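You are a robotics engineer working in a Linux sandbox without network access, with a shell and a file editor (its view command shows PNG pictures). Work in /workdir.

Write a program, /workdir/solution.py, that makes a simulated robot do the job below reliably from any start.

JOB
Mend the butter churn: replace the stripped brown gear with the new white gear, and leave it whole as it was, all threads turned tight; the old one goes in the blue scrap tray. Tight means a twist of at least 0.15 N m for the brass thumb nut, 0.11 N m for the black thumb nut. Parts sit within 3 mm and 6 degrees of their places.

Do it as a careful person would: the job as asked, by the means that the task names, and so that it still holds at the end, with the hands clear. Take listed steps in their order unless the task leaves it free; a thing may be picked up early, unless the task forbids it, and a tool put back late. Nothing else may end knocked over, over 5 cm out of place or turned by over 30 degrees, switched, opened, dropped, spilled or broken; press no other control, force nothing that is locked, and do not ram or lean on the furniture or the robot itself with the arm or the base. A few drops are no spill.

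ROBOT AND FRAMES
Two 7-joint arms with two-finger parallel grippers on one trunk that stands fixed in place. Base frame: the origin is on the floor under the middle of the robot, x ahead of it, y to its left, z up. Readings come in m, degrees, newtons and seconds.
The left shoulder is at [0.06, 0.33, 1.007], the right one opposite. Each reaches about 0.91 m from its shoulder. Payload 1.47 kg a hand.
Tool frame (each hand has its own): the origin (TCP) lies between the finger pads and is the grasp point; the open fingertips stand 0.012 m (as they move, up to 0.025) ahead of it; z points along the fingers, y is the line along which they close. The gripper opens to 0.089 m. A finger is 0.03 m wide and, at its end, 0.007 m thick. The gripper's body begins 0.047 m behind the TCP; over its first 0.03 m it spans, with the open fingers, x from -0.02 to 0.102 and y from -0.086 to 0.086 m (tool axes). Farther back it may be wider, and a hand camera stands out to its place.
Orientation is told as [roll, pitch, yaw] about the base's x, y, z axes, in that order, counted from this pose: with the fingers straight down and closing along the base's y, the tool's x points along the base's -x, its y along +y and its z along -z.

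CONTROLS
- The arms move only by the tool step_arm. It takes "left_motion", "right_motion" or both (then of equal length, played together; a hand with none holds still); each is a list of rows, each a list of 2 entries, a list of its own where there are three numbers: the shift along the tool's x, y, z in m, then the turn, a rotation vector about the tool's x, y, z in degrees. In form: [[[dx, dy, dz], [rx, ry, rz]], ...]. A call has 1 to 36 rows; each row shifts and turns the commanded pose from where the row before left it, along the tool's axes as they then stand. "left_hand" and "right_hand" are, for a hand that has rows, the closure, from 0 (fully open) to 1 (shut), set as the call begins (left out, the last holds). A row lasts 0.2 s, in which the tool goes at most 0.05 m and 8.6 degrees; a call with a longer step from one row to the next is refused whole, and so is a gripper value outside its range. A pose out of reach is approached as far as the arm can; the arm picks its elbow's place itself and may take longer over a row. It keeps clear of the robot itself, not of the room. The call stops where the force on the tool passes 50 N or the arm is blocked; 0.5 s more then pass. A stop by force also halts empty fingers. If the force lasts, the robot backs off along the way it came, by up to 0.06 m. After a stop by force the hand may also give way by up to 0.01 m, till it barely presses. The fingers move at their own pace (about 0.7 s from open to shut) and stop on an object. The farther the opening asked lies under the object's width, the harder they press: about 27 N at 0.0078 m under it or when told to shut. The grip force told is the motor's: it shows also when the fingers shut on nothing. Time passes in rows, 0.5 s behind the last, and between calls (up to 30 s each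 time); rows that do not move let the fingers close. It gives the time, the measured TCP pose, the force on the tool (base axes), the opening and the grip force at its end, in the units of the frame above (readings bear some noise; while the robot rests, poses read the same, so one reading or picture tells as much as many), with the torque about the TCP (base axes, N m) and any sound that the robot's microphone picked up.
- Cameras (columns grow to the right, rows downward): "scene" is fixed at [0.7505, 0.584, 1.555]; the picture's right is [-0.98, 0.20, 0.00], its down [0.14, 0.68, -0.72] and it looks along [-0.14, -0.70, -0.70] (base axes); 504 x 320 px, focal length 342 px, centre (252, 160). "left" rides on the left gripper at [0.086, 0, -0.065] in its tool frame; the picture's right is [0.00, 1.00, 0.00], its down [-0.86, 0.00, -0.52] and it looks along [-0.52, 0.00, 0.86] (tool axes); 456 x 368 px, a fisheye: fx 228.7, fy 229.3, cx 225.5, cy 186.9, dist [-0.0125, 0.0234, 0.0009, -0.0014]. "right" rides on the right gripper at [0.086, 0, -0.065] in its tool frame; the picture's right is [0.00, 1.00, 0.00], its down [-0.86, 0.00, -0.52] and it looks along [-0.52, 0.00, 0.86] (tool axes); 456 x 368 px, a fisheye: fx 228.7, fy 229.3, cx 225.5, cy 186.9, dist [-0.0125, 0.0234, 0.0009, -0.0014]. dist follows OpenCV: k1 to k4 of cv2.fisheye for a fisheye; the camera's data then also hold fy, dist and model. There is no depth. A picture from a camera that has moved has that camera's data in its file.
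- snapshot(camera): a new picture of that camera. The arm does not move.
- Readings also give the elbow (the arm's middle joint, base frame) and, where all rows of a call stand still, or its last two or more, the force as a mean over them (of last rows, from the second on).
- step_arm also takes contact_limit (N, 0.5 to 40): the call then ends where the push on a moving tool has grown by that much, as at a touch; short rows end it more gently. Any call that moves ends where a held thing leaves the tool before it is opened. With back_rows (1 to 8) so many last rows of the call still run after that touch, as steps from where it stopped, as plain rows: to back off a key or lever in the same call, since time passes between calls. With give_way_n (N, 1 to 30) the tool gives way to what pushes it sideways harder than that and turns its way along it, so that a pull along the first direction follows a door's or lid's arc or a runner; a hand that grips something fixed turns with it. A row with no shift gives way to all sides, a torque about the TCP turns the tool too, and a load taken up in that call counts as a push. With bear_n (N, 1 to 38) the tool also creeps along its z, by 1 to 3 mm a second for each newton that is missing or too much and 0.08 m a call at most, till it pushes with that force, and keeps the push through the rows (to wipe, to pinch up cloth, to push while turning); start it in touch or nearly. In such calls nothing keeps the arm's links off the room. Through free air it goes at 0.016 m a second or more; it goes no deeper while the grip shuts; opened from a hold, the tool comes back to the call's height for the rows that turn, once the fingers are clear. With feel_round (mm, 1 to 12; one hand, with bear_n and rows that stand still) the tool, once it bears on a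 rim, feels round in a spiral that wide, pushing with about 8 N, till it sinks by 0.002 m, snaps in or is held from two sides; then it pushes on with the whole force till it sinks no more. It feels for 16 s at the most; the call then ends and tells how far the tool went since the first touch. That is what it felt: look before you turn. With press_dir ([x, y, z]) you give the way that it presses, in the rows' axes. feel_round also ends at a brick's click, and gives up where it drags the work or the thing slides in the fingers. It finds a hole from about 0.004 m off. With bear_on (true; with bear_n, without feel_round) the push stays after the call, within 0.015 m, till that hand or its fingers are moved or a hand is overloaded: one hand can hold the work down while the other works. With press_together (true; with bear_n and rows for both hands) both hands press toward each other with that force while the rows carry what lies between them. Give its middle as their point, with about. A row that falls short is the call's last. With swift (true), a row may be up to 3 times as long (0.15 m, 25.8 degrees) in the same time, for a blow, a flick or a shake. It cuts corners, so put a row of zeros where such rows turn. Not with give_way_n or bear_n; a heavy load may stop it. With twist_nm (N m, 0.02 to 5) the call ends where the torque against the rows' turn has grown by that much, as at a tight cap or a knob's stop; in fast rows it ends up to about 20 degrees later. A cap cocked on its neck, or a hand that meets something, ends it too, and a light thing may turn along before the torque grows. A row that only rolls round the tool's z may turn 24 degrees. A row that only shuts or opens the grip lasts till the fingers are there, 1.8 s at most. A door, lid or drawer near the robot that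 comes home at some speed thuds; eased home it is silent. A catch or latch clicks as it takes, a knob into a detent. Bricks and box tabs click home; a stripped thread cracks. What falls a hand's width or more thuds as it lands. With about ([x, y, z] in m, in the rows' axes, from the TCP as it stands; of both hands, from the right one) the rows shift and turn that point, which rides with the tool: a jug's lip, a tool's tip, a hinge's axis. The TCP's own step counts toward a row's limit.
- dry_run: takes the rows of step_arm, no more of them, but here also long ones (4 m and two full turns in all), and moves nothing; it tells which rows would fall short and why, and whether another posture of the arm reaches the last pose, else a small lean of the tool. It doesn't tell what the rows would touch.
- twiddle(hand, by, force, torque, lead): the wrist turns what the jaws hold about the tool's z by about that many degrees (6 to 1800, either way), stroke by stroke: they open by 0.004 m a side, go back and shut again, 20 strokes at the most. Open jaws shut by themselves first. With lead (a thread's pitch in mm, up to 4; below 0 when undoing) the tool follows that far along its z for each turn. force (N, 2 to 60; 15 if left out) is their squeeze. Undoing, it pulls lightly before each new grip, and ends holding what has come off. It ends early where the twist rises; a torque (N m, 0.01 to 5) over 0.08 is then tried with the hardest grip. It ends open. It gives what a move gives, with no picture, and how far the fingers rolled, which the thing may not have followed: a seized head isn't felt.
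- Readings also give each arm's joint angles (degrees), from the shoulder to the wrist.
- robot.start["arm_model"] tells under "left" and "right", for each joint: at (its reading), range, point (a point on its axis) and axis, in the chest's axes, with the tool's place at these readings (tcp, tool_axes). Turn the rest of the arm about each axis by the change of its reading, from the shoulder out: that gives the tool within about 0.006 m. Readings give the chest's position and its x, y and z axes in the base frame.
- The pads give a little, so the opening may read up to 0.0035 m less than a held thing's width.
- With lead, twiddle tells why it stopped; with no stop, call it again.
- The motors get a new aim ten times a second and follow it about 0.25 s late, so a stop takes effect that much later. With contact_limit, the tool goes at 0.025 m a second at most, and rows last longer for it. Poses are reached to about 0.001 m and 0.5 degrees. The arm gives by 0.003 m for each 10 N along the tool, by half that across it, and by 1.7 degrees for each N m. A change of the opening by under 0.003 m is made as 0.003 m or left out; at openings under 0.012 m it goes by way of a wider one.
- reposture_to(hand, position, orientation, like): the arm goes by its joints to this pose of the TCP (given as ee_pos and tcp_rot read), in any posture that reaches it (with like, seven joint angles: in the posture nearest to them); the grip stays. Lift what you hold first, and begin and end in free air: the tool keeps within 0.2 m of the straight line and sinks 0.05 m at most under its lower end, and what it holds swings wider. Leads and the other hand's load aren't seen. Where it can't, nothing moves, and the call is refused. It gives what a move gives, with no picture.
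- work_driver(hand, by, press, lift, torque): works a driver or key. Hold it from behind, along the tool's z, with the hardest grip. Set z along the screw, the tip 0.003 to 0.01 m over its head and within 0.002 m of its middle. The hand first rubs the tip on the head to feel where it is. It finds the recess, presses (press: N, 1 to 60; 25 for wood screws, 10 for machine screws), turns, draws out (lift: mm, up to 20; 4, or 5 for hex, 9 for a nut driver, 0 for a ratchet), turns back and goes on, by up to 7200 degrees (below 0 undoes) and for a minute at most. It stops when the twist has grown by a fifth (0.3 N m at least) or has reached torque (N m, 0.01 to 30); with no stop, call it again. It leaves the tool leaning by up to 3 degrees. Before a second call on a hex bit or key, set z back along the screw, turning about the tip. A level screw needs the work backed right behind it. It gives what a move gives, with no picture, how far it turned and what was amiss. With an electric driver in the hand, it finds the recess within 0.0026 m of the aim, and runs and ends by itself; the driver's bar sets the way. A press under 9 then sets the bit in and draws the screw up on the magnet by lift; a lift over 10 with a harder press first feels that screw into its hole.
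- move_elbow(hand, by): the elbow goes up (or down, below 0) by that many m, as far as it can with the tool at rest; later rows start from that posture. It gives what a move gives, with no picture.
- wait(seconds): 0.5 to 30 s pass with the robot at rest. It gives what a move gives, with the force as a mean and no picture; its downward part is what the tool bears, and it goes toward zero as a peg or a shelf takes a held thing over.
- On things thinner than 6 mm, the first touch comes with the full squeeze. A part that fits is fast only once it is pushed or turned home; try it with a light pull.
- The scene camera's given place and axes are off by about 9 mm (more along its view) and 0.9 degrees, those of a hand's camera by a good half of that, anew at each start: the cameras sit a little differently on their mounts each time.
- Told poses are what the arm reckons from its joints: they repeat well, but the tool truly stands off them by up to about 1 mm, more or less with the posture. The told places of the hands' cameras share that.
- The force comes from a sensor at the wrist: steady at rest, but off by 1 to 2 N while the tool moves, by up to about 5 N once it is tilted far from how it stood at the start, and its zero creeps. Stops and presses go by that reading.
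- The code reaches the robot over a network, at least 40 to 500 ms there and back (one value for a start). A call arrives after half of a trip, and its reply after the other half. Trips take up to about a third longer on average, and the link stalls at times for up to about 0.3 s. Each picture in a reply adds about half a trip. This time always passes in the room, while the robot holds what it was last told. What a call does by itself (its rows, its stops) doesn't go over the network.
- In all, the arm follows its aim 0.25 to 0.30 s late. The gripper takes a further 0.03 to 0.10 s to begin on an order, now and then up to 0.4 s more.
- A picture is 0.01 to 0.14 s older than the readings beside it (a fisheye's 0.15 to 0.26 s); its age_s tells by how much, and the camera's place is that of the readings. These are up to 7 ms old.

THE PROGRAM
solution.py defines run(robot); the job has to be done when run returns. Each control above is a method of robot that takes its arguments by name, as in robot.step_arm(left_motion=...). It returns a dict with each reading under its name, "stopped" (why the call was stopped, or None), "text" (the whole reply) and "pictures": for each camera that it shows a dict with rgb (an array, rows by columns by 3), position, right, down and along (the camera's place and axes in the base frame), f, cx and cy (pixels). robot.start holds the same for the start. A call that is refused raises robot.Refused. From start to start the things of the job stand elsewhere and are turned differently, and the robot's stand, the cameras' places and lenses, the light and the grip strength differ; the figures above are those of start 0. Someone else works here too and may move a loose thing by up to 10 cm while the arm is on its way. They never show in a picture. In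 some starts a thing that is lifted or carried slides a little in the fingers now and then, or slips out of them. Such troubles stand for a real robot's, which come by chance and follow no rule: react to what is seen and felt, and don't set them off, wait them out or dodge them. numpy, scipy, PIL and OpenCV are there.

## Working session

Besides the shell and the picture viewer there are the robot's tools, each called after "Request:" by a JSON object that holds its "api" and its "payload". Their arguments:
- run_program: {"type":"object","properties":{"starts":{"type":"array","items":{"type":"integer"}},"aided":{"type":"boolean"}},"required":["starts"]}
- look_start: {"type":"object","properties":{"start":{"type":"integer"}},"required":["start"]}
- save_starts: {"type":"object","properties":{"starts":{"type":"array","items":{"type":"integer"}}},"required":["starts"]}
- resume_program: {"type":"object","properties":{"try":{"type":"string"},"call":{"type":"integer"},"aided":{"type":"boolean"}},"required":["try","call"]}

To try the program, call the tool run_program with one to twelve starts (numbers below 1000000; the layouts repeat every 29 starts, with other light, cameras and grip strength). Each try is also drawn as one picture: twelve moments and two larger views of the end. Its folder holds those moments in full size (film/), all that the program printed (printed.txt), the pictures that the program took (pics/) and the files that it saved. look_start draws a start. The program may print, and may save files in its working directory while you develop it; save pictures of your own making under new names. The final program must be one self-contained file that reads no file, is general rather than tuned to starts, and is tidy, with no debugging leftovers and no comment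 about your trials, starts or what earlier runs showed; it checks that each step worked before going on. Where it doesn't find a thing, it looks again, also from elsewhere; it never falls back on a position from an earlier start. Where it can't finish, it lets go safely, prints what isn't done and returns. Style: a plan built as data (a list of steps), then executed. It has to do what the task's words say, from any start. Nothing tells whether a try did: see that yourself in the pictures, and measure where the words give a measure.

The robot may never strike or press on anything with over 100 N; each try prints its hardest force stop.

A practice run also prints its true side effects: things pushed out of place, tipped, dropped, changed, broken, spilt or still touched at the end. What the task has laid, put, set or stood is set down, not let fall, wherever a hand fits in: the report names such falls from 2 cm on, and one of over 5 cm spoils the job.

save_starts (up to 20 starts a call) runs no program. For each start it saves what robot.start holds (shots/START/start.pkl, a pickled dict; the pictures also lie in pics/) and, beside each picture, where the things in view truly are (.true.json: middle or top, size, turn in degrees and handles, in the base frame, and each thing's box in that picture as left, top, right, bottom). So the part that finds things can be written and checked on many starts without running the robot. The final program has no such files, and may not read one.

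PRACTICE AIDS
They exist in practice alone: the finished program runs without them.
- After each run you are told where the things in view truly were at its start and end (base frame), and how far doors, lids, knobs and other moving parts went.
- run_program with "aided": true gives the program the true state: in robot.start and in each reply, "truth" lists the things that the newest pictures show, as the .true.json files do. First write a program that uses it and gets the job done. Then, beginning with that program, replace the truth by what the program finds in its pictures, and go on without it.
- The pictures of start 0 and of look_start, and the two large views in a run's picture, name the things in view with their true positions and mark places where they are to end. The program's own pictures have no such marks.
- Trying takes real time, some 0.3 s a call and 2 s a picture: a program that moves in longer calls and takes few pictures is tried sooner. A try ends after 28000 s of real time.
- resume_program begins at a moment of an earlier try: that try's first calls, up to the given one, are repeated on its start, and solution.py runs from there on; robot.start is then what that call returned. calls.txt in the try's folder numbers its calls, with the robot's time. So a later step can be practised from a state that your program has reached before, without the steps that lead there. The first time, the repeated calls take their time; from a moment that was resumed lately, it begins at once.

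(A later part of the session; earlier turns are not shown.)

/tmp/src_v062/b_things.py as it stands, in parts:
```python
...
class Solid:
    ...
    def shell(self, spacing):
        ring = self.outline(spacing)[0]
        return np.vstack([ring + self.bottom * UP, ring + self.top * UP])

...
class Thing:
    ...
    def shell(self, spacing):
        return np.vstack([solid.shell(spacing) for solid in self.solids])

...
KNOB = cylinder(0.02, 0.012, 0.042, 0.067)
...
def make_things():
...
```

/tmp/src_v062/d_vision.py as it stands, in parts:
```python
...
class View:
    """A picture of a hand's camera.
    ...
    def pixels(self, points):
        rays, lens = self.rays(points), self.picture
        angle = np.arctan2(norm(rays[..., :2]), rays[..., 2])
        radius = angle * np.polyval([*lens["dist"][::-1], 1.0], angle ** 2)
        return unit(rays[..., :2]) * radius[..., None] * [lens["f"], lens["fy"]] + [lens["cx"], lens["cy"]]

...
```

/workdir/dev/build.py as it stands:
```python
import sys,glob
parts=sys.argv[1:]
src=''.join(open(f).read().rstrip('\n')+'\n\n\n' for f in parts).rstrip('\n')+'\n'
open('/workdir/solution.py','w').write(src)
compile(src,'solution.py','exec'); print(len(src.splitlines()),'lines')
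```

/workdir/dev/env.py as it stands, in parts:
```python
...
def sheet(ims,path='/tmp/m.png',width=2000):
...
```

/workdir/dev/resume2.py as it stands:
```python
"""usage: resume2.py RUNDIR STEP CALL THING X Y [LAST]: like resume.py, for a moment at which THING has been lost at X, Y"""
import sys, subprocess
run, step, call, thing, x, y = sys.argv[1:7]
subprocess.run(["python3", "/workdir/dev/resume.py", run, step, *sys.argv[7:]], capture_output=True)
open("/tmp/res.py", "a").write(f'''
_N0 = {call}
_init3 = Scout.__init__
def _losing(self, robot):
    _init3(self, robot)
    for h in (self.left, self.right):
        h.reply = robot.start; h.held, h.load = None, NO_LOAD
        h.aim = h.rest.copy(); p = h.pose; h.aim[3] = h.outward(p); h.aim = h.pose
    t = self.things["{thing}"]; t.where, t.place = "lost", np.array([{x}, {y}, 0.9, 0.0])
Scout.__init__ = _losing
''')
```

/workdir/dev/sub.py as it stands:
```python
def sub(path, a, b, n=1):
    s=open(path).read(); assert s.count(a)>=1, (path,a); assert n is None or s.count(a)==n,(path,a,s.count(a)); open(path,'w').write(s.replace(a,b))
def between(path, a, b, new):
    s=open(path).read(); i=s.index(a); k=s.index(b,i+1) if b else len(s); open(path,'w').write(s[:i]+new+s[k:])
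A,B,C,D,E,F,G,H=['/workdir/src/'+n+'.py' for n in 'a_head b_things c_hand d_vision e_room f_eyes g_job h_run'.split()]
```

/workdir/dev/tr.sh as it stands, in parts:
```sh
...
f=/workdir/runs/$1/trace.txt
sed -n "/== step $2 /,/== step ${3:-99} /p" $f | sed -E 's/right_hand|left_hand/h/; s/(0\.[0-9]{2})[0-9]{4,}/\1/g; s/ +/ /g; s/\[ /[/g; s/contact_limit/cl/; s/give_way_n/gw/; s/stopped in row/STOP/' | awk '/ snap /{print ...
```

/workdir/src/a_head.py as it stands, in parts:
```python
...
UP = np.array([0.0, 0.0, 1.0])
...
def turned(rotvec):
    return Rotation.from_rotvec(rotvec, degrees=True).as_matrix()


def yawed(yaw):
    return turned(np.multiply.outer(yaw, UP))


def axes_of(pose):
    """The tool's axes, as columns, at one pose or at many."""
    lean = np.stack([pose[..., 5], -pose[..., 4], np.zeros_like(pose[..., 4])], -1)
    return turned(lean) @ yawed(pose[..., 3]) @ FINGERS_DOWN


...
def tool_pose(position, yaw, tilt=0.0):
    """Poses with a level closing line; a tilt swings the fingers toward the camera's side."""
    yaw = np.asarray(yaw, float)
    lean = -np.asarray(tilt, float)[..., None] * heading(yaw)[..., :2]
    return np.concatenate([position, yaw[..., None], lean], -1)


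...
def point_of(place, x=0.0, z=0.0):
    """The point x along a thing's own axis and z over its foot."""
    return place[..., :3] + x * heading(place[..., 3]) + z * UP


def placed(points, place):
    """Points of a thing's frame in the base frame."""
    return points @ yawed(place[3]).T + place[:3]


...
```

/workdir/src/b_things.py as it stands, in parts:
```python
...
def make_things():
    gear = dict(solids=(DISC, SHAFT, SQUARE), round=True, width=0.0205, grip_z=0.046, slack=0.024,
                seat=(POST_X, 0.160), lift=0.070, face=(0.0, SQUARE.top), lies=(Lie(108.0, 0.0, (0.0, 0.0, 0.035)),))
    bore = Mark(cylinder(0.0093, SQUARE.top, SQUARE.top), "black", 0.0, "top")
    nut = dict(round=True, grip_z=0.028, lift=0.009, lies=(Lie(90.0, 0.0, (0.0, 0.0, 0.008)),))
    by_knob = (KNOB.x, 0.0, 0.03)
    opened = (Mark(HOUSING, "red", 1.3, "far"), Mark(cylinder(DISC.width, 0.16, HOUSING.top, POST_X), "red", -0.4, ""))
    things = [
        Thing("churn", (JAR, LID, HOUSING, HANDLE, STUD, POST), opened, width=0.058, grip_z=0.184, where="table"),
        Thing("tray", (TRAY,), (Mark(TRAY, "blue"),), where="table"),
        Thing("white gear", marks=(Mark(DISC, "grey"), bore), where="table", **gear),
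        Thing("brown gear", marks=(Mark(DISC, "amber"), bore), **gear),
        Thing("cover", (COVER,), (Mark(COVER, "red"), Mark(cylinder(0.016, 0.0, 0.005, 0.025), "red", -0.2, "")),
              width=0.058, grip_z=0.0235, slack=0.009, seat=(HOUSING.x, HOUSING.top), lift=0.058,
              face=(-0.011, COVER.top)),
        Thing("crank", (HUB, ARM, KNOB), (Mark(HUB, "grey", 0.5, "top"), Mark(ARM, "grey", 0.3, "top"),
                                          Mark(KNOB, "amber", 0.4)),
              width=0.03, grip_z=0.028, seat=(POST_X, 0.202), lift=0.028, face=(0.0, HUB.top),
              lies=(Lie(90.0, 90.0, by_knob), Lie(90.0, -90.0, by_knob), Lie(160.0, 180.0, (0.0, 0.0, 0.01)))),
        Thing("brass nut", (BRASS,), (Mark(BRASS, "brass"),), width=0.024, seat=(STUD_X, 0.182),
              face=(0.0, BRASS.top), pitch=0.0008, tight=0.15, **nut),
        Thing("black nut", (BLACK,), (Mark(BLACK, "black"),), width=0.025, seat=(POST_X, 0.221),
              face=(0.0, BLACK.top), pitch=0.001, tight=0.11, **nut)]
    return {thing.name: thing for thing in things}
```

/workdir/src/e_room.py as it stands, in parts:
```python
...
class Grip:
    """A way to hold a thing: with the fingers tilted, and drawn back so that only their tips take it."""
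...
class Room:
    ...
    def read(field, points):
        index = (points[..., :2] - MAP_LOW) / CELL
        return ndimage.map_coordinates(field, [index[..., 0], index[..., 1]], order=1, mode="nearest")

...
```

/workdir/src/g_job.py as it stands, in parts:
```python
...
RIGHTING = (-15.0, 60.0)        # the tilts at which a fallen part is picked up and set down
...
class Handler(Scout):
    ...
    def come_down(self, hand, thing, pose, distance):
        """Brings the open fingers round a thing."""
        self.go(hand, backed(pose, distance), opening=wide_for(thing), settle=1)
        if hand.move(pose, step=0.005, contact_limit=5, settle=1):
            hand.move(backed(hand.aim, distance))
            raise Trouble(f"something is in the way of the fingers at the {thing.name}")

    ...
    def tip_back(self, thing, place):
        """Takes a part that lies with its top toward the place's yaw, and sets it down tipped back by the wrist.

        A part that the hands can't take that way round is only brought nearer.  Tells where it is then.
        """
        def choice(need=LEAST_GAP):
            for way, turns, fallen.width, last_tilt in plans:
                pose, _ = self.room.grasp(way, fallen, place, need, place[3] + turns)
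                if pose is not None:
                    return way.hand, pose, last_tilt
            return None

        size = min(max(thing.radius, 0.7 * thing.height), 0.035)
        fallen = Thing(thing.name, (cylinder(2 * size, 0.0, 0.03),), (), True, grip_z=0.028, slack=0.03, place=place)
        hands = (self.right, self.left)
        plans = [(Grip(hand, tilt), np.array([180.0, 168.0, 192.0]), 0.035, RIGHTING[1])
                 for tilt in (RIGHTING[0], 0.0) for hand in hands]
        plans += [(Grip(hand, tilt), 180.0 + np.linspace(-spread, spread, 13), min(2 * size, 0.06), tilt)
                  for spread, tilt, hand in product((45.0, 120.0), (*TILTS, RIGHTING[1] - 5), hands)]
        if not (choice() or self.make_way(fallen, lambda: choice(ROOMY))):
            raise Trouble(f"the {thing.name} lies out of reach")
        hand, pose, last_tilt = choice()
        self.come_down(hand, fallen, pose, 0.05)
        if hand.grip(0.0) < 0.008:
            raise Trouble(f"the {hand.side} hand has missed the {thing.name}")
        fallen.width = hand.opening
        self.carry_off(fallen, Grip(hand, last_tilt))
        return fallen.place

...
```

```bash
cd /workdir; ls /tmp/regress.done; cat /tmp/regress.err; grep -vc " ok " /tmp/fakeall.txt; cat /tmp/falls.txt | cut -c1-260; n=$(grep -n "== step 13" runs/064_start348/trace.txt | head -1 | cut -d: -f1); tail -n +$n runs/064_start348/trace.txt | sed 's/\[\(buttec\|whiteg\|gearc\|thumbn\|browng\|scrapt\)[^]]*\][^]]*\]//g; s/right_hand/rh/; s/contact_limit/cl/' | grep -v "set_elbow" | cut -c1-235 | sed -n 14,130p
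```

```text
/tmp/regress.done
0
black nut 0 of 85
brass nut 1 of 81
brown gear 0 of 52
cover 0 of 83
crank 1 of 79
white gear 0 of 49
44/4/1 fell to [ 0.761 -0.282] lying 21 churn [ 0.65 -0.17] [tip0>0.0, tip0>0.0, tip0>0.0, tip0>0.0, tip0>0.0, tip0>0.0, tip0>0.0] take off the crank: the crank cant be stood up 7s
49/5/0 fell to [ 0.619 -0.152] flat churn [ 0.69 -0.13] [] later: the brass nut cant be brought where it has to go 12s
#363 t848 r install>square_gear>roll 4r {} p[ 0.6105 -0.2494  0.973 ] r[  0.    0.  163.6] F[-0.6 -0.2  0.3] T[-0.08 -0.07  0.  ] w0.014 j3 1.9 
#364 t849 r square_gear>release>grip 1r {'rh': 0.4763513513513514} p[ 0.6105 -0.2494  0.973 ] r[  0.    0.  163.7] F[-0.7  0.5 -0.1] T[-0.07 -0.09  0.  ] w0.0464 j3 1.9 
#365 t850 r square_gear>release>move 1r {} p[ 0.6094 -0.25    1.002 ] r[  0.    0.  163.7] F[-0.3  0.3  0.1] T[-0.05 -0.04 -0.01] w0.0464 j3 1.9 
#366 t854 r go>travel>move 15r {} p[ 0.5999 -0.2888  1.0432] r[   0.     0.  -106.2] F[-0.6  0.6  0.3] T[-0.09 -0.07 -0.01] w0.0464 j3 8.8 
#367 snap 38 attempt>install>locate>snap    [churnc [0.684 -0.508 0.762] 160 0]   
   search 0.9 [  0.6193  -0.2193   0.7413 253.3367]
   fit 1.0 [  0.6196  -0.2197   0.7413 253.1553] 
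   fit 1.0 [  0.6196  -0.2197   0.7413 253.1553] 
   note churn [  0.6196  -0.2197   0.7413 253.1553]
#368 t858 r go>travel>move 15r {} p[ 0.6231 -0.4875  0.8574] r[  0.1  -0.1 159.7] F[-0.2  0.7  0.2] T[-0.09 -0.02 -0.01] w0.0464 j3 -8.5 
#369 snap 39 install>pick>locate>snap    [churnc [0.684 -0.508 0.762] 160 0]   
   search 1.01 [  0.7123  -0.5219   0.7413 157.5   ]
   fit 0.81 [  0.7139  -0.5199   0.7413 160.0337] 
   note crank [  0.7139  -0.5199   0.7413 160.0337]
#370 t861 r go>travel>move 6r {'rh': 0.3693693693693695} p[ 0.7139 -0.5201  0.8245] r[  0.1  -0.1 159.7] F[-0.4  0.7  0.3] T[-0.1  -0.05 -0.01] w0.0564 j3 -7.4 
#371 t864 r pick>come_down>move 13r {'cl': 5} p[ 0.7139 -0.5199  0.7692] r[  0.1  -0.1 160.2] F[-0.5  0.6  0.2] T[-0.09 -0.07  0.  ] w0.0564 j3 -6.9 
#372 t866 r pick>seize>grip 1r {'rh': 1.0} p[ 0.7137 -0.5198  0.7688] r[  0.1  -0.1 160.2] F[-0.6  0.7  0.2] T[-0.1  -0.08  0.  ] w0.03 j3 -6.9 
#373 t867 r install>pick>move 3r {} p[ 0.7131 -0.5196  0.7936] r[  0.1  -0.1 160.2] F[-0.6  0.5 -0.5] T[-0.07 -0.09 -0.01] w0.03 j3 -7.0 
#374 t869 r go>travel>move 16r {} p[ 0.6786 -0.4291  0.8888] r[  -0.1    0.2 -168.4] F[-0.4  0.5  0.1] T[-0.06 -0.05  0.  ] w0.0 j3 -1.0 stopped in row 6 (right hand): the held thing left the tool; the comma
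#375 t870 r travel>check>grip 1r {'rh': 0.3693693693693695} p[ 0.6785 -0.4292  0.8884] r[  -0.1    0.1 -168.5] F[-0.5  0.4  0.1] T[-0.06 -0.07  0.  ] w0.056 j3 -1.0 
#376 t872 r check>feel>move 7r {'cl': 5} p[ 0.6787 -0.4293  0.9192] r[  -0.1    0.2 -168.5] F[-0.4  0.5  0.5] T[-0.06 -0.06 -0.01] w0.056 j3 -1.0 
Trouble at 'fit the crank': the crank has slipped out of the right hand
#377 t875 r go>travel>move 7r {} p[ 0.5832 -0.4223  0.8574] r[ -0.2   0.1 171. ] F[-0.5  0.5  0.4] T[-0.06 -0.07 -0.01] w0.056 j3 -4.5 
#378 snap 40 retrieve>lie_of>locate>snap    [churnc [0.683 -0.433 0.753] -172 90]   
   search 0.53 [  0.7188  -0.4491   0.7413 172.5   ]
   fit 0.26 [  0.7173  -0.4478   0.7413 174.6513] 
   note crank [  0.7173  -0.4478   0.7413 174.6513]
#379 t877 r go>travel>move 5r {} p[ 0.6218 -0.4354  0.8575] r[ -0.2   0.1 169.8] F[-0.5  0.5  0.1] T[-0.08 -0.06  0.  ] w0.056 j3 -4.7 
#380 snap 41 retrieve>lie_of>locate>snap    [churnc [0.683 -0.433 0.753] -172 90]   
   search 0.54 [  0.7233  -0.4478   0.7413 172.5   ]
   fit 0.19 [  0.7269  -0.4464   0.7413 176.4408] 
   note crank [  0.7269  -0.4464   0.7413 176.4408]
   search 0.54 [  0.7229  -0.4484   0.7413 172.5   ]
   lie_of (Lie(tip=90.0, spin=90.0, grip=(0.067, 0.0, 0.03)), array([ 0.6448, -0.4321,  0.7413, 96.    ]))
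#381 t884 r go>travel>move 22r {'rh': 0.3130630630630631} p[ 0.6416 -0.4202  0.819 ] r[ -0.3 -15.  -71.7] F[-0.5  0.4  0.3] T[-0.04 -0.04  0.01] w0.0612 j3 5.2 
#382 t887 r tip_back>come_down>move 11r {'cl': 5} p[ 0.6446 -0.4332  0.7702] r[ -0.3 -15.1 -71.8] F[-0.5  0.6  0.4] T[-0.06 -0.05  0.01] w0.0612 j3 3.7 
#383 t888 r retrieve>tip_back>grip 1r {'rh': 1.0} p[ 0.6449 -0.4322  0.7702] r[ -0.1 -15.  -71.9] F[-0.3  0.5  0.4] T[-0.03 -0.03  0.02] w0.0208 j3 3.7 
#384 t890 r tip_back>carry_off>move 4r {} p[ 0.6446 -0.4326  0.811 ] r[  0.  -15.  -71.9] F[-0.4  0.3  0.1] T[-0.02 -0.02  0.  ] w0.0 j3 5.1 stopped in row 4 (right hand): the held thing left the tool; the comma
#385 t891 r carry_off>check>grip 1r {'rh': 0.472972972972973} p[ 0.6445 -0.4325  0.8108] r[ -0.1 -15.  -71.9] F[-0.4  0.3  0.2] T[-0.02 -0.03  0.  ] w0.0464 j3 5.1 
#386 t893 r check>feel>move 7r {'cl': 5} p[ 0.6448 -0.4327  0.8408] r[  0.  -15.  -71.9] F[-0.3  0.3  0.2] T[-0.02 -0.01  0.  ] w0.0464 j3 5.9 
Trouble at 'fit the crank': the crank has slipped out of the right hand
#387 t898 r go>travel>move 18r {} p[ 0.631  -0.4347  0.8574] r[  0.1   0.  170.1] F[-0.2  0.5  0.5] T[-0.07 -0.01 -0.01] w0.0464 j3 -7.6 
#388 snap 42 retrieve>lie_of>locate>snap    [churnc [0.675 -0.441 0.753] 164 90]   
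   search 0.54 [  0.7089  -0.4704   0.7413 142.5   ]
   fit 0.15 [  0.7069  -0.471    0.7413 138.558 ] 
   note crank [  0.7069  -0.471    0.7413 138.558 ]
#389 t900 r go>travel>move 4r {} p[ 0.6099 -0.4359  0.8572] r[  0.    0.  167.7] F[-0.2  0.6  0.4] T[-0.09 -0.03  0.  ] w0.0464 j3 -8.2 
#390 snap 43 retrieve>lie_of>locate>snap    [churnc [0.675 -0.441 0.753] 164 90]   
   search 0.56 [  0.7069  -0.469    0.7413 142.5   ]
   fit 0.19 [  0.7066  -0.4699   0.7413 140.8789] 
   note crank [  0.7066  -0.4699   0.7413 140.8789]
   search 0.56 [  0.7066  -0.4699   0.7413 142.5   ]
   lie_of (Lie(tip=90.0, spin=90.0, grip=(0.067, 0.0, 0.03)), array([ 0.6408, -0.4238,  0.7413, 72.    ]))
#391 t905 r go>travel>move 13r {'rh': 0.3130630630630631} p[ 0.6479 -0.4125  0.8197] r[  -0.2  -15.2 -119.9] F[-0.4  0.4  0.6] T[-0.03 -0.05  0.02] w0.0616 j3 0.4 
#392 t908 r tip_back>come_down>move 12r {'cl': 5} p[ 0.6426 -0.4225  0.7779] r[   0.1  -15.2 -120. ] F[-0.9  0.7  1.3] T[-0.04 -0.06  0.01] w0.0616 j3 -0.1 stopped in row 12 (right hand): the force on the tool changed by as mu
#393 t909 r tip_back>come_down>move 2r {} p[ 0.6487 -0.411   0.8256] r[   0.1  -15.1 -120. ] F[-0.6  0.3  0.4] T[-0.01 -0.06  0.02] w0.0616 j3 0.6 
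Trouble at 'fit the crank': something is in the way of the fingers at the crank
#394 t912 r go>travel>move 13r {} p[ 0.6195 -0.4375  0.857 ] r[  0.4   0.1 167.9] F[-0.4  0.2  0.3] T[-0.03 -0.06 -0.01] w0.0616 j3 -7.7 
#395 snap 44 retrieve>lie_of>locate>snap    [churnc [0.676 -0.442 0.753] 164 90]   
   search 0.57 [  0.7086  -0.4699   0.7413 142.5   ]
   fit 0.18 [  0.7065  -0.4704   0.7413 140.1681] 
   note crank [  0.7065  -0.4704   0.7413 140.1681]
   search 0.57 [  0.7085  -0.4704   0.7413 142.5   ]
   lie_of (Lie(tip=90.0, spin=90.0, grip=(0.067, 0.0, 0.03)), array([ 0.6416, -0.4239,  0.7413, 72.    ]))
#396 t917 r go>travel>move 13r {'rh': 0.3130630630630631} p[ 0.649  -0.4134  0.8188] r[  -0.1  -15.1 -120. ] F[-0.7  0.2  0.5] T[ 0.   -0.08  0.03] w0.0616 j3 0.9 
#397 t920 r tip_back>come_down>move 11r {'cl': 5} p[ 0.6436 -0.4223  0.7771] r[   0.6  -15.1 -120.3] F[-1.2  0.7  1.8] T[-0.05 -0.1   0.02] w0.0616 j3 0.3 stopped in row 11 (right hand): the force on the tool changed by as mu
#398 t921 r tip_back>come_down>move 2r {} p[ 0.6501 -0.4115  0.8256] r[   0.5  -15.  -120.2] F[-0.5  0.4  0.2] T[-0.03 -0.05  0.02] w0.0616 j3 1.0 
Trouble at 'fit the crank': something is in the way of the fingers at the crank
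#399 t925 r go>travel>move 13r {} p[ 0.6197 -0.437   0.8567] r[  0.2   0.2 167.6] F[-0.4  0.5  0.1] T[-0.06 -0.05  0.  ] w0.0616 j3 -7.2 
#400 snap 45 retrieve>lie_of>locate>snap    [churnc [0.677 -0.442 0.753] 164 90]   
   search 0.56 [  0.7085  -0.4704   0.7413 142.5   ]
   fit 0.19 [  0.708   -0.4713   0.7413 139.9327] 
   note crank [  0.708   -0.4713   0.7413 139.9327]
   search 0.55 [  0.71    -0.4693   0.7413 142.5   ]
   lie_of (Lie(tip=90.0, spin=90.0, grip=(0.067, 0.0, 0.03)), array([ 0.6424, -0.4243,  0.7413, 72.    ]))
#401 t929 r go>travel>move 13r {'rh': 0.3130630630630631} p[ 0.6502 -0.4132  0.8187] r[   0.2  -14.9 -120.2] F[-0.6  0.5  0.3] T[-0.06 -0.07  0.02] w0.0616 j3 1.4 
#402 t932 r tip_back>come_down>move 11r {'cl': 5} p[ 0.6449 -0.4236  0.7775] r[   0.6  -14.9 -120.4] F[-0.5  0.5  1. ] T[-0.04 -0.05  0.02] w0.0616 j3 0.7 stopped in row 11 (right hand): the force on the tool changed by as mu
#403 t933 r tip_back>come_down>move 2r {} p[ 0.6513 -0.4125  0.8255] r[   0.5  -14.8 -120.3] F[-0.8  0.5  0.3] T[-0.05 -0.09  0.03] w0.0616 j3 1.5 
Trouble at 'fit the crank': something is in the way of the fingers at the crank
#404 t937 r go>travel>move 13r {} p[ 0.6206 -0.4386  0.857 ] r[ -0.1   0.4 167.4] F[-0.4  0.5  0.4] T[-0.08 -0.05  0.  ] w0.0616 j3 -6.7 
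#405 snap 46 retrieve>lie_of>locate>snap    [churnc [0.678 -0.443 0.753] 164 90]   
   search 0.55 [  0.71    -0.4713   0.7413 142.5   ]
   fit 0.19 [  0.7093  -0.472    0.7413 140.4873] 
   note crank [  0.7093  -0.472    0.7413 140.4873]
   search 0.55 [  0.7093  -0.472    0.7413 142.5   ]
   lie_of (Lie(tip=90.0, spin=90.0, grip=(0.067, 0.0, 0.03)), array([ 0.643 , -0.4253,  0.7413, 72.    ]))
#406 t941 r go>travel>move 13r {'rh': 0.3130630630630631} p[ 0.6505 -0.4148  0.8188] r[   0.3  -14.8 -120.2] F[-0.7  0.3  0.7] T[-0.02 -0.09  0.03] w0.0616 j3 1.7 
#407 t944 r tip_back>come_down>move 11r {'cl': 5} p[ 0.6458 -0.4248  0.7771] r[   0.5  -14.9 -120.4] F[-0.7  0.4  2. ] T[-0.04 -0.11  0.01] w0.0616 j3 1.1 stopped in row 11 (right hand): the force on the tool changed by as mu
#408 t945 r tip_back>come_down>move 2r {} p[ 0.652  -0.4142  0.8251] r[   0.5  -14.9 -120.4] F[-0.7  0.   0.2] T[ 0.03 -0.09  0.02] w0.0616 j3 1.8 
Trouble at 'fit the crank': something is in the way of the fingers at the crank
#409 t947 l go>travel>move 3r {} p[0.3903 0.2805 1.1263] r[  0.1   0.1 179.9] F[ 0.7 -0.4 -0.7] T[0.09 0.14 0.  ] w0.046 j3 14.4 
#410 t950 r go>travel>move 14r {} p[ 0.3886 -0.2798  1.1242] r[  0.1   0.8 179.9] F[-0.4  0.7  0.2] T[-0.1  -0.05  0.  ] w0.0616 j3 6.8 
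Not done: fit the crank; screw on the black nut; creep; stand the churn where it stood; point the crank as it was; take the hands away
```

```bash
cd /workdir && cat > /tmp/v.py <<'EOF'
exec(open('/workdir/dev/env.py').read())
L=pickle.load(open('/workdir/runs/064_start348/log.pkl','rb'))['log']; T=make_things(); c=T['crank']; ims=[]
for k,place,yaw in ((41,np.array([0.6448,-0.4321,0.7413,96.]),288.3),(43,np.array([0.6408,-0.4238,0.7413,72.]),240.),(46,np.array([0.643,-0.4253,0.7413,72.]),240.)):
    e=L[k]; v=View(e['pic'],e['mount']); lie=c.lies[0]
    turn=turned([0.0,lie.tip,0.0])@yawed(lie.spin); sh=[(s.shell(0.002)-lie.grip)@turn.T for s in c.solids]; low=np.vstack(sh)[:,2].min()
    im=cv2.resize(np.ascontiguousarray(e['pic']['rgb'][...,::-1]),None,fx=3,fy=3,interpolation=cv2.INTER_CUBIC)
    for s in sh:
        px=v.pixels(placed(s-low*UP,place)); cv2.polylines(im,[cv2.convexHull(((px+0.5)*3).astype(np.int32))],True,(0,255,0),1)
    pose=tool_pose(point_of(place,z=0.029),yaw,-15.0); A=axes_of(pose)
    for sgn in (1,-1):
        P=np.array([[x,sgn*y,0.021] for x,y in ((-.015,.0305),(.015,.0305),(.015,.0375),(-.015,.0375))])@A.T+pose[:3]
        cv2.polylines(im,[((v.pixels(P)+0.5)*3).astype(np.int32)],True,(0,0,255),1)
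    m=(v.pixels(place[:3])*3).astype(int); ims.append(im[max(m[1]-330,0):m[1]+170,max(m[0]-250,0):m[0]+250])
sheet(ims)
EOF
python3 /tmp/v.py; cat /tmp/moves.txt /tmp/synth.txt | cut -c1-250
```

```text
black nut 0 of 58
brass nut 0 of 58
brown gear 0 of 51
cover 0 of 58
crank 0 of 58
white gear 0 of 58
0 failed, 0 with trouble, of 4
```

View /tmp/m.png

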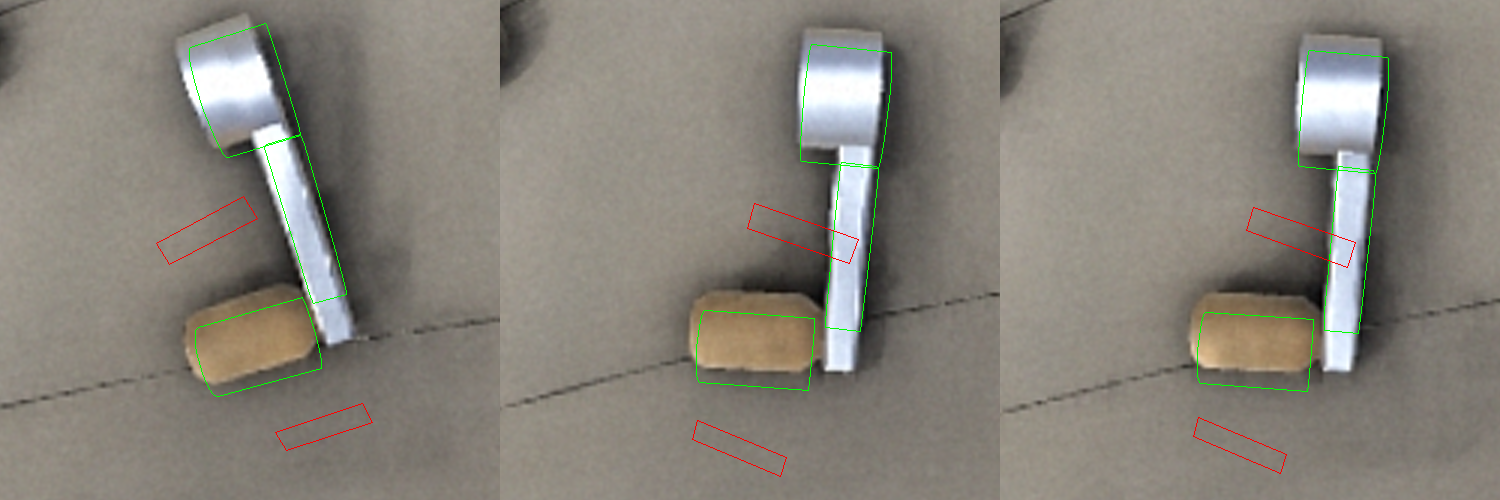

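```bash
cd /workdir && python3 - <<'EOF'
exec(open('dev/sub.py').read())
sub(B,"by_knob = (KNOB.x, 0.0, 0.03)","by_knob = (KNOB.x, 0.0, 0.037)")
sub(G,'''        plans = [(Grip(hand, tilt), np.array([180.0, 168.0, 192.0]), 0.035, RIGHTING[1])
                 for tilt in (RIGHTING[0], 0.0) for hand in hands]
''','''        plans = [(Grip(hand, tilt), 180.0 + np.array(turns), 0.03, RIGHTING[1])
                 for tilt, hand, turns in product((RIGHTING[0], 0.0), hands, ([0.0], [-10.0, 10.0]))]
''')
EOF
python3 dev/resume2.py 064_start348 13 393 crank 0.70 -0.46 && python3 dev/build.py src/*.py dev/logtail.py /tmp/res.py; W=1 python3 dev/upsets.py fall 2 44/4/1 | cut -c1-250 | awk '!s[$0]++'
```

```text
1932 lines
    fell to [ 0.761 -0.282] lying 21 slip remove>lay_aside>put>put 
    fell to [ 0.761 -0.282] lying 21 the crank can't be stood up recover>retrieve>retrieve 
crank 1 of 1
44/4/1 fell to [ 0.761 -0.282] lying 21 churn [ 0.65 -0.17] [tip0>0.0, tip0>0.0, tip0>0.0, tip0>0.0, tip0>0.0, tip0>0.0, tip0>0.0] take off the crank: the crank cant be stood up 7s
```

Request:
{"api": "resume_program", "payload": {"try": "064_start348", "call": 393, "aided": true}}

```text
start 348: the program ran to its end; ended at 1740 s after 384 calls; force stops 0; side effects: none; picture: runs/065_start348/film.png
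truly, at the start (base frame, m): butter churn middle [0.626, -0.189, 0.855], turned -106.0 degrees; new white gear middle [0.843, 0.022, 0.77], turned 73.0 degrees; gear cover middle [0.615, -0.227, 0.917], turned -106.0 degrees; churn crank middle [0.6, -0.281, 0.963], turned -106.0 degrees; brass thumb nut middle [0.626, -0.19, 0.929], turned -106.0 degrees; black thumb nut middle [0.609, -0.251, 0.969], turned -106.0 degrees; stripped brown gear middle [0.609, -0.251, 0.93], turned -106.0 degrees; churn scrap top [0.619, 0.16, 0.744], turned -95.0 degrees
truly, at the end (base frame, m): butter churn middle [0.627, -0.188, 0.855], turned -107.0 degrees; new white gear middle [0.608, -0.249, 0.93], turned -17.0 degrees; gear cover middle [0.616, -0.225, 0.917], turned -107.0 degrees; churn crank middle [0.761, -0.498, 0.751], turned -11.0 degrees; brass thumb nut middle [0.627, -0.189, 0.929], turned -166.0 degrees; black thumb nut middle [0.745, -0.367, 0.748], turned 102.0 degrees; stripped brown gear middle [0.619, 0.16, 0.774], turned -73.0 degrees; churn scrap top [0.619, 0.16, 0.744], turned -95.0 degrees
Trouble at 'fit the crank': the crank can't be stood up
Trouble at 'fit the crank': the crank has slipped out of the right hand
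Trouble at 'fit the crank': the crank can't be stood up
Trouble at 'fit the crank': the crank can't be stood up
Trouble at 'fit the crank': the crank can't be stood up
Trouble at 'fit the crank': the crank can't be stood up
Not done: fit the crank; screw on the black nut; stand the churn where it stood; point the crank as it was; take the hands away
```

```bash
cd /workdir; sed 's/\[\(buttec\|whiteg\|gearc\|thumbn\|browng\|scrapt\)[^]]*\][^]]*\]//g; s/right_hand/rh/; s/contact_limit/cl/' runs/065_start348/trace.txt | grep -v "set_elbow\|   fit\|   note" | cut -c1-215 | sed -n 1,75p; grep "lie_of (" runs/065_start348/trace.txt | cut -c1-150 | sed -n 1,14p
```

```text
#394 t912 r go>travel>move 13r {} p[ 0.6669 -0.4475  0.8576] r[  0.2   0.  168.4] F[-0.5  0.3  0.3] T[-0.04 -0.06  0.  ] w0.0616 j3 -7.4 
#395 snap 0 retrieve>lie_of>locate>snap    [churnc [0.676 -0.442 0.753] 164 90]   
   search 0.57 [  0.7     -0.466    0.7413 172.5   ]
   search 0.56 [  0.7007  -0.4647   0.7413 172.5   ]
   lie_of (Lie(tip=90.0, spin=90.0, grip=(0.067, 0.0, 0.037)), array([ 0.6425, -0.418 ,  0.7413, 72.    ]))
#396 t917 r go>travel>move 14r {'rh': 0.3693693693693695} p[ 0.6467 -0.4061  0.8198] r[   0.2  -15.  -108.1] F[-0.3  0.3  0.5] T[-0.02 -0.02  0.01] w0.0564 j3 2.4 
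#397 t920 r tip_back>come_down>move 12r {'cl': 5} p[ 0.642  -0.4179  0.7713] r[   0.2  -15.  -108.2] F[-0.5  0.4  0.3] T[-0.04 -0.06  0.03] w0.0564 j3 1.6 
#398 t922 r retrieve>tip_back>grip 1r {'rh': 1.0} p[ 0.643  -0.4175  0.7716] r[  -0.1  -14.9 -107.9] F[0.4 0.6 2.5] T[-0.03 -0.08  0.04] w0.0208 j3 1.8 
#399 t923 r tip_back>carry_off>move 4r {} p[ 0.6424 -0.4182  0.8112] r[  -0.3  -14.8 -108. ] F[-0.4  0.3 -0.5] T[-0.02 -0.02  0.01] w0.0208 j3 2.3 
#400 t928 r go>travel>move 15r {} p[ 0.6556 -0.4158  0.8176] r[ -0.1  59.8 170. ] F[-0.1  0.7 -0.5] T[ 0.    0.   -0.05] w0.0208 j3 -23.7 
#401 t931 r put>feel>move 17r {'cl': 3} p[ 0.6564 -0.4156  0.7842] r[  0.2  59.8 170.3] F[-0.1  0.5  0.3] T[-0.04  0.   -0.02] w0.0208 j3 -22.2 stopped in row 11 (right hand): the force on the tool changed by as mu
#402 t932 r put>release>grip 1r {'rh': 0.472972972972973} p[ 0.6564 -0.4156  0.7842] r[  0.2  59.8 170.3] F[-0.3  0.4  0.1] T[ 0.   -0.01 -0.01] w0.0464 j3 -22.2 
#403 t934 r put>release>move 2r {} p[ 0.6171 -0.4085  0.8067] r[  0.2  59.9 170.2] F[0.2 0.4 0. ] T[ 0.    0.   -0.02] w0.0467 j3 -23.1 
#404 t936 r go>travel>move 11r {} p[ 0.6215 -0.4091  0.8573] r[ -0.2  -0.2 171.7] F[-0.3  0.3  0.3] T[-0.04 -0.04  0.  ] w0.0464 j3 19.5 
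#405 snap 1 retrieve>lie_of>locate>snap    [churnc [0.655 -0.451 0.762] 78 0]   
   search 0.98 [ 0.6479 -0.4811  0.7413 75.    ]
#406 t939 r go>travel>move 5r {} p[ 0.5692 -0.4353  0.8573] r[ -0.1  -0.1 165.5] F[-0.5  0.3  0. ] T[-0.05 -0.06  0.  ] w0.0467 j3 18.2 
#407 snap 2 retrieve>lie_of>locate>snap    [churnc [0.655 -0.451 0.762] 78 0]   
   search 0.81 [ 0.6468 -0.4806  0.7413 75.    ]
   search 0.82 [ 0.6472 -0.4818  0.7413 75.    ]
   lie_of (Lie(tip=160.0, spin=180.0, grip=(0.0, 0.0, 0.01)), array([ 0.6503, -0.4771,  0.7413, 78.    ]))
#408 t944 r go>travel>move 15r {'rh': 0.3693693693693695} p[ 0.6534 -0.4642  0.819 ] r[   0.   -15.2 -102. ] F[-0.7  0.5  0.3] T[-0.05 -0.08  0.03] w0.0555 j3 24.6 
#409 t947 r tip_back>come_down>move 11r {'cl': 5} p[ 0.6499 -0.4771  0.7716] r[   0.   -15.2 -102. ] F[-0.5  0.5  0.4] T[-0.05 -0.06  0.02] w0.0555 j3 22.3 
#410 t948 r retrieve>tip_back>grip 1r {'rh': 1.0} p[ 0.6499 -0.4767  0.7717] r[  -0.1  -15.1 -102. ] F[-0.5  0.7  0.2] T[-0.08 -0.07  0.03] w0.03 j3 22.4 
#411 t950 r tip_back>carry_off>move 4r {} p[ 0.6498 -0.4771  0.8112] r[  -0.1  -15.1 -102. ] F[-0.5  0.5  0. ] T[-0.06 -0.05  0.02] w0.03 j3 23.6 
#412 t955 r go>travel>move 16r {} p[ 0.6553 -0.4746  0.8179] r[ -0.1  60.  170.1] F[-0.2  0.6 -0.5] T[-0.01 -0.01 -0.03] w0.03 j3 -38.4 
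#413 t958 r put>feel>move 16r {'cl': 3} p[ 0.6561 -0.4741  0.768 ] r[ -0.1  60.  170. ] F[-0.1  0.3  0.1] T[-0.01 -0.05 -0.02] w0.03 j3 -34.7 stopped in row 15 (right hand): the force on the tool changed by as mu
#414 t959 r put>release>grip 1r {'rh': 0.3693693693693695} p[ 0.6552 -0.4742  0.768 ] r[ -0.1  60.  170. ] F[-0.3  0.6  0.1] T[-0.01 -0.01 -0.02] w0.056 j3 -34.8 
#415 t961 r put>release>move 2r {} p[ 0.6161 -0.4679  0.7905] r[ -0.1  60.  170. ] F[-0.4  0.4 -0.1] T[ 0.   -0.04  0.  ] w0.056 j3 -36.6 
#416 t964 r go>travel>move 11r {} p[ 0.6226 -0.4622  0.8577] r[ -0.1   0.2 166.5] F[-0.6  0.4  0.4] T[-0.05 -0.08 -0.01] w0.056 j3 45.4 
#417 snap 3 retrieve>lie_of>locate>snap    [churnc [0.631 -0.467 0.751] 167 160]   
   search 0.56 [  0.6657  -0.4765   0.7413 165.    ]
   search 0.56 [  0.6668  -0.4765   0.7413 165.    ]
   lie_of (Lie(tip=160.0, spin=180.0, grip=(0.0, 0.0, 0.01)), array([  0.668 ,  -0.4776,   0.7413, 168.    ]))
#418 t970 r go>travel>move 20r {'rh': 0.031531531531531654} p[ 0.6683 -0.4776  0.8188] r[-0.2  0.1 33.1] F[-0.5  0.4  0.3] T[-0.06 -0.07  0.  ] w0.086 j3 17.3 
#419 t973 r tip_back>come_down>move 11r {'cl': 5} p[ 0.6677 -0.4778  0.7694] r[-0.2  0.1 33.2] F[-0.4  0.5  0.3] T[-0.08 -0.05  0.  ] w0.086 j3 15.5 
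#420 t974 r retrieve>tip_back>grip 1r {'rh': 1.0} p[ 0.6681 -0.4781  0.7694] r[ 0.1  0.1 32.9] F[-1.1  0.3  0.6] T[-0.05 -0.15  0.  ] w0.0348 j3 15.6 
#421 t976 r tip_back>carry_off>move 4r {} p[ 0.6677 -0.4777  0.8092] r[ 0.2  0.1 33. ] F[-0.5  0.6 -0.4] T[-0.09 -0.09  0.  ] w0.0348 j3 17.5 
#422 t981 r go>travel>move 20r {} p[ 0.6698 -0.4745  0.8156] r[  0.1  -0.1 170. ] F[-0.6  0.6 -0.2] T[-0.07 -0.07  0.  ] w0.0348 j3 42.8 
#423 t984 r put>feel>move 16r {'cl': 3} p[ 0.6704 -0.4749  0.7691] r[  0.2   0.  169.9] F[-0.7  0.7  0.8] T[-0.1  -0.08  0.  ] w0.0348 j3 39.6 stopped in row 14 (right hand): the force on the tool changed by as mu
#424 t985 r put>release>grip 1r {'rh': 0.3153153153153154} p[ 0.6704 -0.4749  0.7691] r[  0.2   0.  169.9] F[-0.4  0.4  0.6] T[-0.06 -0.05  0.01] w0.0604 j3 39.6 
#425 t986 r put>release>move 2r {} p[ 0.6696 -0.4745  0.8142] r[  0.2   0.  169.9] F[-0.5  0.8  0.2] T[-0.12 -0.06  0.  ] w0.0604 j3 41.3 
#426 t988 r go>travel>move 5r {} p[ 0.6217 -0.4852  0.8573] r[ -0.1  -0.2 166.8] F[-0.6  0.5  0.4] T[-0.07 -0.09  0.  ] w0.0604 j3 46.1 
#427 snap 4 retrieve>lie_of>locate>snap    [churnc [0.69 -0.506 0.751] -58 160]   
   search 0.48 [  0.6701  -0.4793   0.7413 307.5   ]
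   search 0.48 [  0.6707  -0.4793   0.7413 307.5   ]
   lie_of (Lie(tip=160.0, spin=180.0, grip=(0.0, 0.0, 0.01)), array([  0.6725,  -0.4813,   0.7413, 306.    ]))
#431 t996 r go>travel>move 9r {'rh': 0.3693693693693695} p[ 0.6802 -0.4915  0.8191] r[  0.1 -14.8 125.9] F[-0.6  0.3  0.4] T[-0.06 -0.11 -0.01] w0.0564 j3 -16.5 
#432 t999 r tip_back>come_down>move 11r {'cl': 5} p[ 0.6723 -0.4813  0.771 ] r[  0.1 -14.8 125.9] F[-0.5  0.3  0.5] T[-0.07 -0.1   0.  ] w0.0564 j3 -16.0 
#433 t1001 r retrieve>tip_back>grip 1r {'rh': 1.0} p[ 0.6725 -0.4816  0.7709] r[  0.  -15.2 125.9] F[-0.5  0.5  0.5] T[-0.07 -0.1   0.  ] w0.03 j3 -15.8 
#434 t1002 r tip_back>carry_off>move 4r {} p[ 0.6723 -0.4816  0.8106] r[  0.  -15.2 125.9] F[-0.4  0.7 -0.3] T[-0.1  -0.06  0.01] w0.03 j3 -16.1 
#435 t1007 r go>travel>move 13r {} p[ 0.6699 -0.4755  0.8167] r[  0.2  60.  170.1] F[-0.3  0.7 -0.3] T[-0.01  0.02 -0.03] w0.03 j3 47.6 
#436 t1011 r put>feel>move 17r {'cl': 3} p[ 0.6697 -0.4761  0.766 ] r[  0.2  60.  170.2] F[0.1 1.2 0.5] T[-0.04 -0.01 -0.06] w0.03 j3 44.2 stopped in row 15 (right hand): the force on the tool changed by as mu
#437 t1012 r put>release>grip 1r {'rh': 0.3693693693693695} p[ 0.6708 -0.4755  0.7661] r[  0.1  60.  170.1] F[-0.1  0.9  0.2] T[-0.03  0.01 -0.06] w0.056 j3 44.2 
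#438 t1013 r put>release>move 2r {} p[ 0.6314 -0.4685  0.7888] r[  0.1  60.1 170.2] F[-0.2  0.6 -0.1] T[-0.01 -0.03 -0.03] w0.056 j3 45.9 
#439 t1016 r go>travel>move 11r {} p[ 0.6357 -0.4642  0.858 ] r[ -0.1  -0.1 166.3] F[-0.4  0.8  0.4] T[-0.12 -0.05  0.  ] w0.056 j3 -35.8 
#440 snap 5 retrieve>lie_of>locate>snap    [churnc [0.727 -0.486 0.751] -13 160]   
   search 0.62 [  0.6935  -0.4779   0.7413 345.    ]
#441 t1018 r go>travel>move 4r {} p[ 0.6581 -0.4684  0.8575] r[ -0.2  -0.1 166.8] F[-0.4  0.4  0.6] T[-0.05 -0.05  0.  ] w0.056 j3 -34.3 
#442 snap 6 retrieve>lie_of>locate>snap    [churnc [0.727 -0.486 0.751] -13 160]   
   search 0.67 [  0.6963  -0.4786   0.7413 345.    ]
   search 0.67 [  0.6946  -0.4772   0.7413 345.    ]
   lie_of (Lie(tip=160.0, spin=180.0, grip=(0.0, 0.0, 0.01)), array([  0.6976,  -0.4809,   0.7413, 348.    ]))
#443 t1021 r go>travel>move 5r {'rh': 0.3693693693693695} p[ 0.6975 -0.4806  0.8196] r[ -0.1   0.1 167.8] F[-0.4  0.6  0.6] T[-0.08 -0.06  0.  ] w0.056 j3 -30.9 
#444 t1024 r tip_back>come_down>move 12r {'cl': 5} p[ 0.6976 -0.4815  0.7691] r[ -0.1   0.  168.3] F[-0.5  0.3  0.5] T[-0.05 -0.07  0.  ] w0.056 j3 -28.7 
#445 t1026 r retrieve>tip_back>grip 1r {'rh': 1.0} p[ 0.6976 -0.4816  0.7692] r[ -0.1   0.1 168.3] F[-0.6  0.5  0.5] T[-0.08 -0.07  0.  ] w0.03 j3 -28.8 
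#446 t1028 r tip_back>carry_off>move 4r {} p[ 0.6975 -0.481   0.809 ] r[ -0.1   0.  168.3] F[-0.4  0.2 -0.2] T[-0.03 -0.03  0.  ] w0.03 j3 -29.7 
#448 t1033 r go>travel>move 10r {} p[ 0.6995 -0.4757  0.8155] r[ -0.1  60.1 169.9] F[ 0.   0.5 -0.5] T[ 0.    0.01 -0.03] w0.03 j3 42.8 
#449 t1037 r put>feel>move 17r {'cl': 3} p[ 0.7003 -0.476   0.7668] r[ -0.1  60.1 169.9] F[-0.1  0.2  0.4] T[0.01 0.   0.  ] w0.03 j3 40.7 stopped in row 15 (right hand): the force on the tool changed by as mu
#450 t1038 r put>release>grip 1r {'rh': 0.3693693693693695} p[ 0.7003 -0.476   0.7668] r[ -0.2  60.1 169.9] F[-0.2  0.6  0.3] T[-0.01  0.01 -0.03] w0.056 j3 40.7 
#451 t1039 r put>release>move 2r {} p[ 0.661  -0.4693  0.7892] r[ -0.2  60.1 169.9] F[0.  0.6 0.4] T[-0.01  0.05 -0.04] w0.056 j3 42.3 
#452 t1042 r go>travel>move 11r {} p[ 0.6664 -0.4642  0.8577] r[  0.1  -0.1 167.2] F[-0.5  0.6  0.7] T[-0.09 -0.07  0.  ] w0.056 j3 -33.9 
#453 snap 7 retrieve>lie_of>locate>snap    [churnc [0.747 -0.484 0.751] -12 160]   
   search 0.64 [  0.7143  -0.4753   0.7413 345.    ]
   search 0.64 [  0.715   -0.4753   0.7413 345.    ]
   lie_of (Lie(tip=90.0, spin=90.0, grip=(0.067, 0.0, 0.037)), array([ 0.6425, -0.418 ,  0.7413, 72.    ]))
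   lie_of (Lie(tip=160.0, spin=180.0, grip=(0.0, 0.0, 0.01)), array([ 0.6503, -0.4771,  0.7413, 78.    ]))
   lie_of (Lie(tip=160.0, spin=180.0, grip=(0.0, 0.0, 0.01)), array([  0.668 ,  -0.4776,   0.7413, 168.    ]))
   lie_of (Lie(tip=160.0, spin=180.0, grip=(0.0, 0.0, 0.01)), array([  0.6725,  -0.4813,   0.7413, 306.    ]))
   lie_of (Lie(tip=160.0, spin=180.0, grip=(0.0, 0.0, 0.01)), array([  0.6976,  -0.4809,   0.7413, 348.    ]))
   lie_of (Lie(tip=160.0, spin=180.0, grip=(0.0, 0.0, 0.01)), array([  0.7172,  -0.4782,   0.7413, 348.    ]))
   lie_of (Lie(tip=160.0, spin=180.0, grip=(0.0, 0.0, 0.01)), array([  0.7329,  -0.4772,   0.7413, 348.    ]))
   lie_of (Lie(tip=160.0, spin=180.0, grip=(0.0, 0.0, 0.01)), array([  0.7339,  -0.4777,   0.7413, 348.    ]))
   lie_of (Lie(tip=160.0, spin=180.0, grip=(0.0, 0.0, 0.01)), array([  0.7323,  -0.4783,   0.7413, 348.    ]))
   lie_of (Lie(tip=160.0, spin=180.0, grip=(0.0, 0.0, 0.01)), array([  0.7331,  -0.4784,   0.7413, 348.    ]))
   lie_of (Lie(tip=160.0, spin=180.0, grip=(0.0, 0.0, 0.01)), array([  0.7331,  -0.4778,   0.7413, 348.    ]))
   lie_of (Lie(tip=160.0, spin=180.0, grip=(0.0, 0.0, 0.01)), array([  0.7416,  -0.485 ,   0.7413, 342.    ]))
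   lie_of (Lie(tip=160.0, spin=180.0, grip=(0.0, 0.0, 0.01)), array([ 0.7298, -0.4916,  0.7413,  0.    ]))
   lie_of (Lie(tip=160.0, spin=180.0, grip=(0.0, 0.0, 0.01)), array([  0.7318,  -0.4906,   0.7413, 348.    ]))
```

```bash
cd /workdir && grep -l "tip=160" runs/*/trace.txt; cat dev/lies.py | head -40; cat > /tmp/v.py <<'EOF'
exec(open('/workdir/dev/env.py').read())
L=pickle.load(open('/workdir/runs/065_start348/log.pkl','rb'))['log']
ims=[cv2.resize(np.ascontiguousarray(L[k]['pic']['rgb'][:260,60:420,::-1]),None,fx=1.5,fy=1.5,interpolation=cv2.INTER_CUBIC) for k in (1,2,3,4,5,7)]
sheet(ims,width=1700)
EOF
python3 /tmp/v.py
```

```text
runs/041_start93/trace.txt
runs/042_start93/trace.txt
runs/043_start93/trace.txt
runs/065_start348/trace.txt
exec(open('/workdir/dev/env.py').read())
d=pickle.load(open('runs/%s/log.pkl'%sys.argv[1],'rb'))
ims=[]
for e in d['log']:
    if 'lie_of' not in e['who']: continue
    t=tr(e,sys.argv[2]); print(e['n'],t)
    if not t: continue
    k=int(sys.argv[3]) if len(sys.argv)>3 else 40
    v=View(e['pic'],e['mount']); c=v.pixels(np.array(t['centre'])).astype(int)
    ims.append(cv2.resize(np.ascontiguousarray(e['pic']['rgb'][max(c[1]-k,0):c[1]+k,max(c[0]-k,0):c[0]+k,::-1]),None,fx=160/k,fy=160/k,interpolation=cv2.INTER_CUBIC))
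sheet(ims)
```

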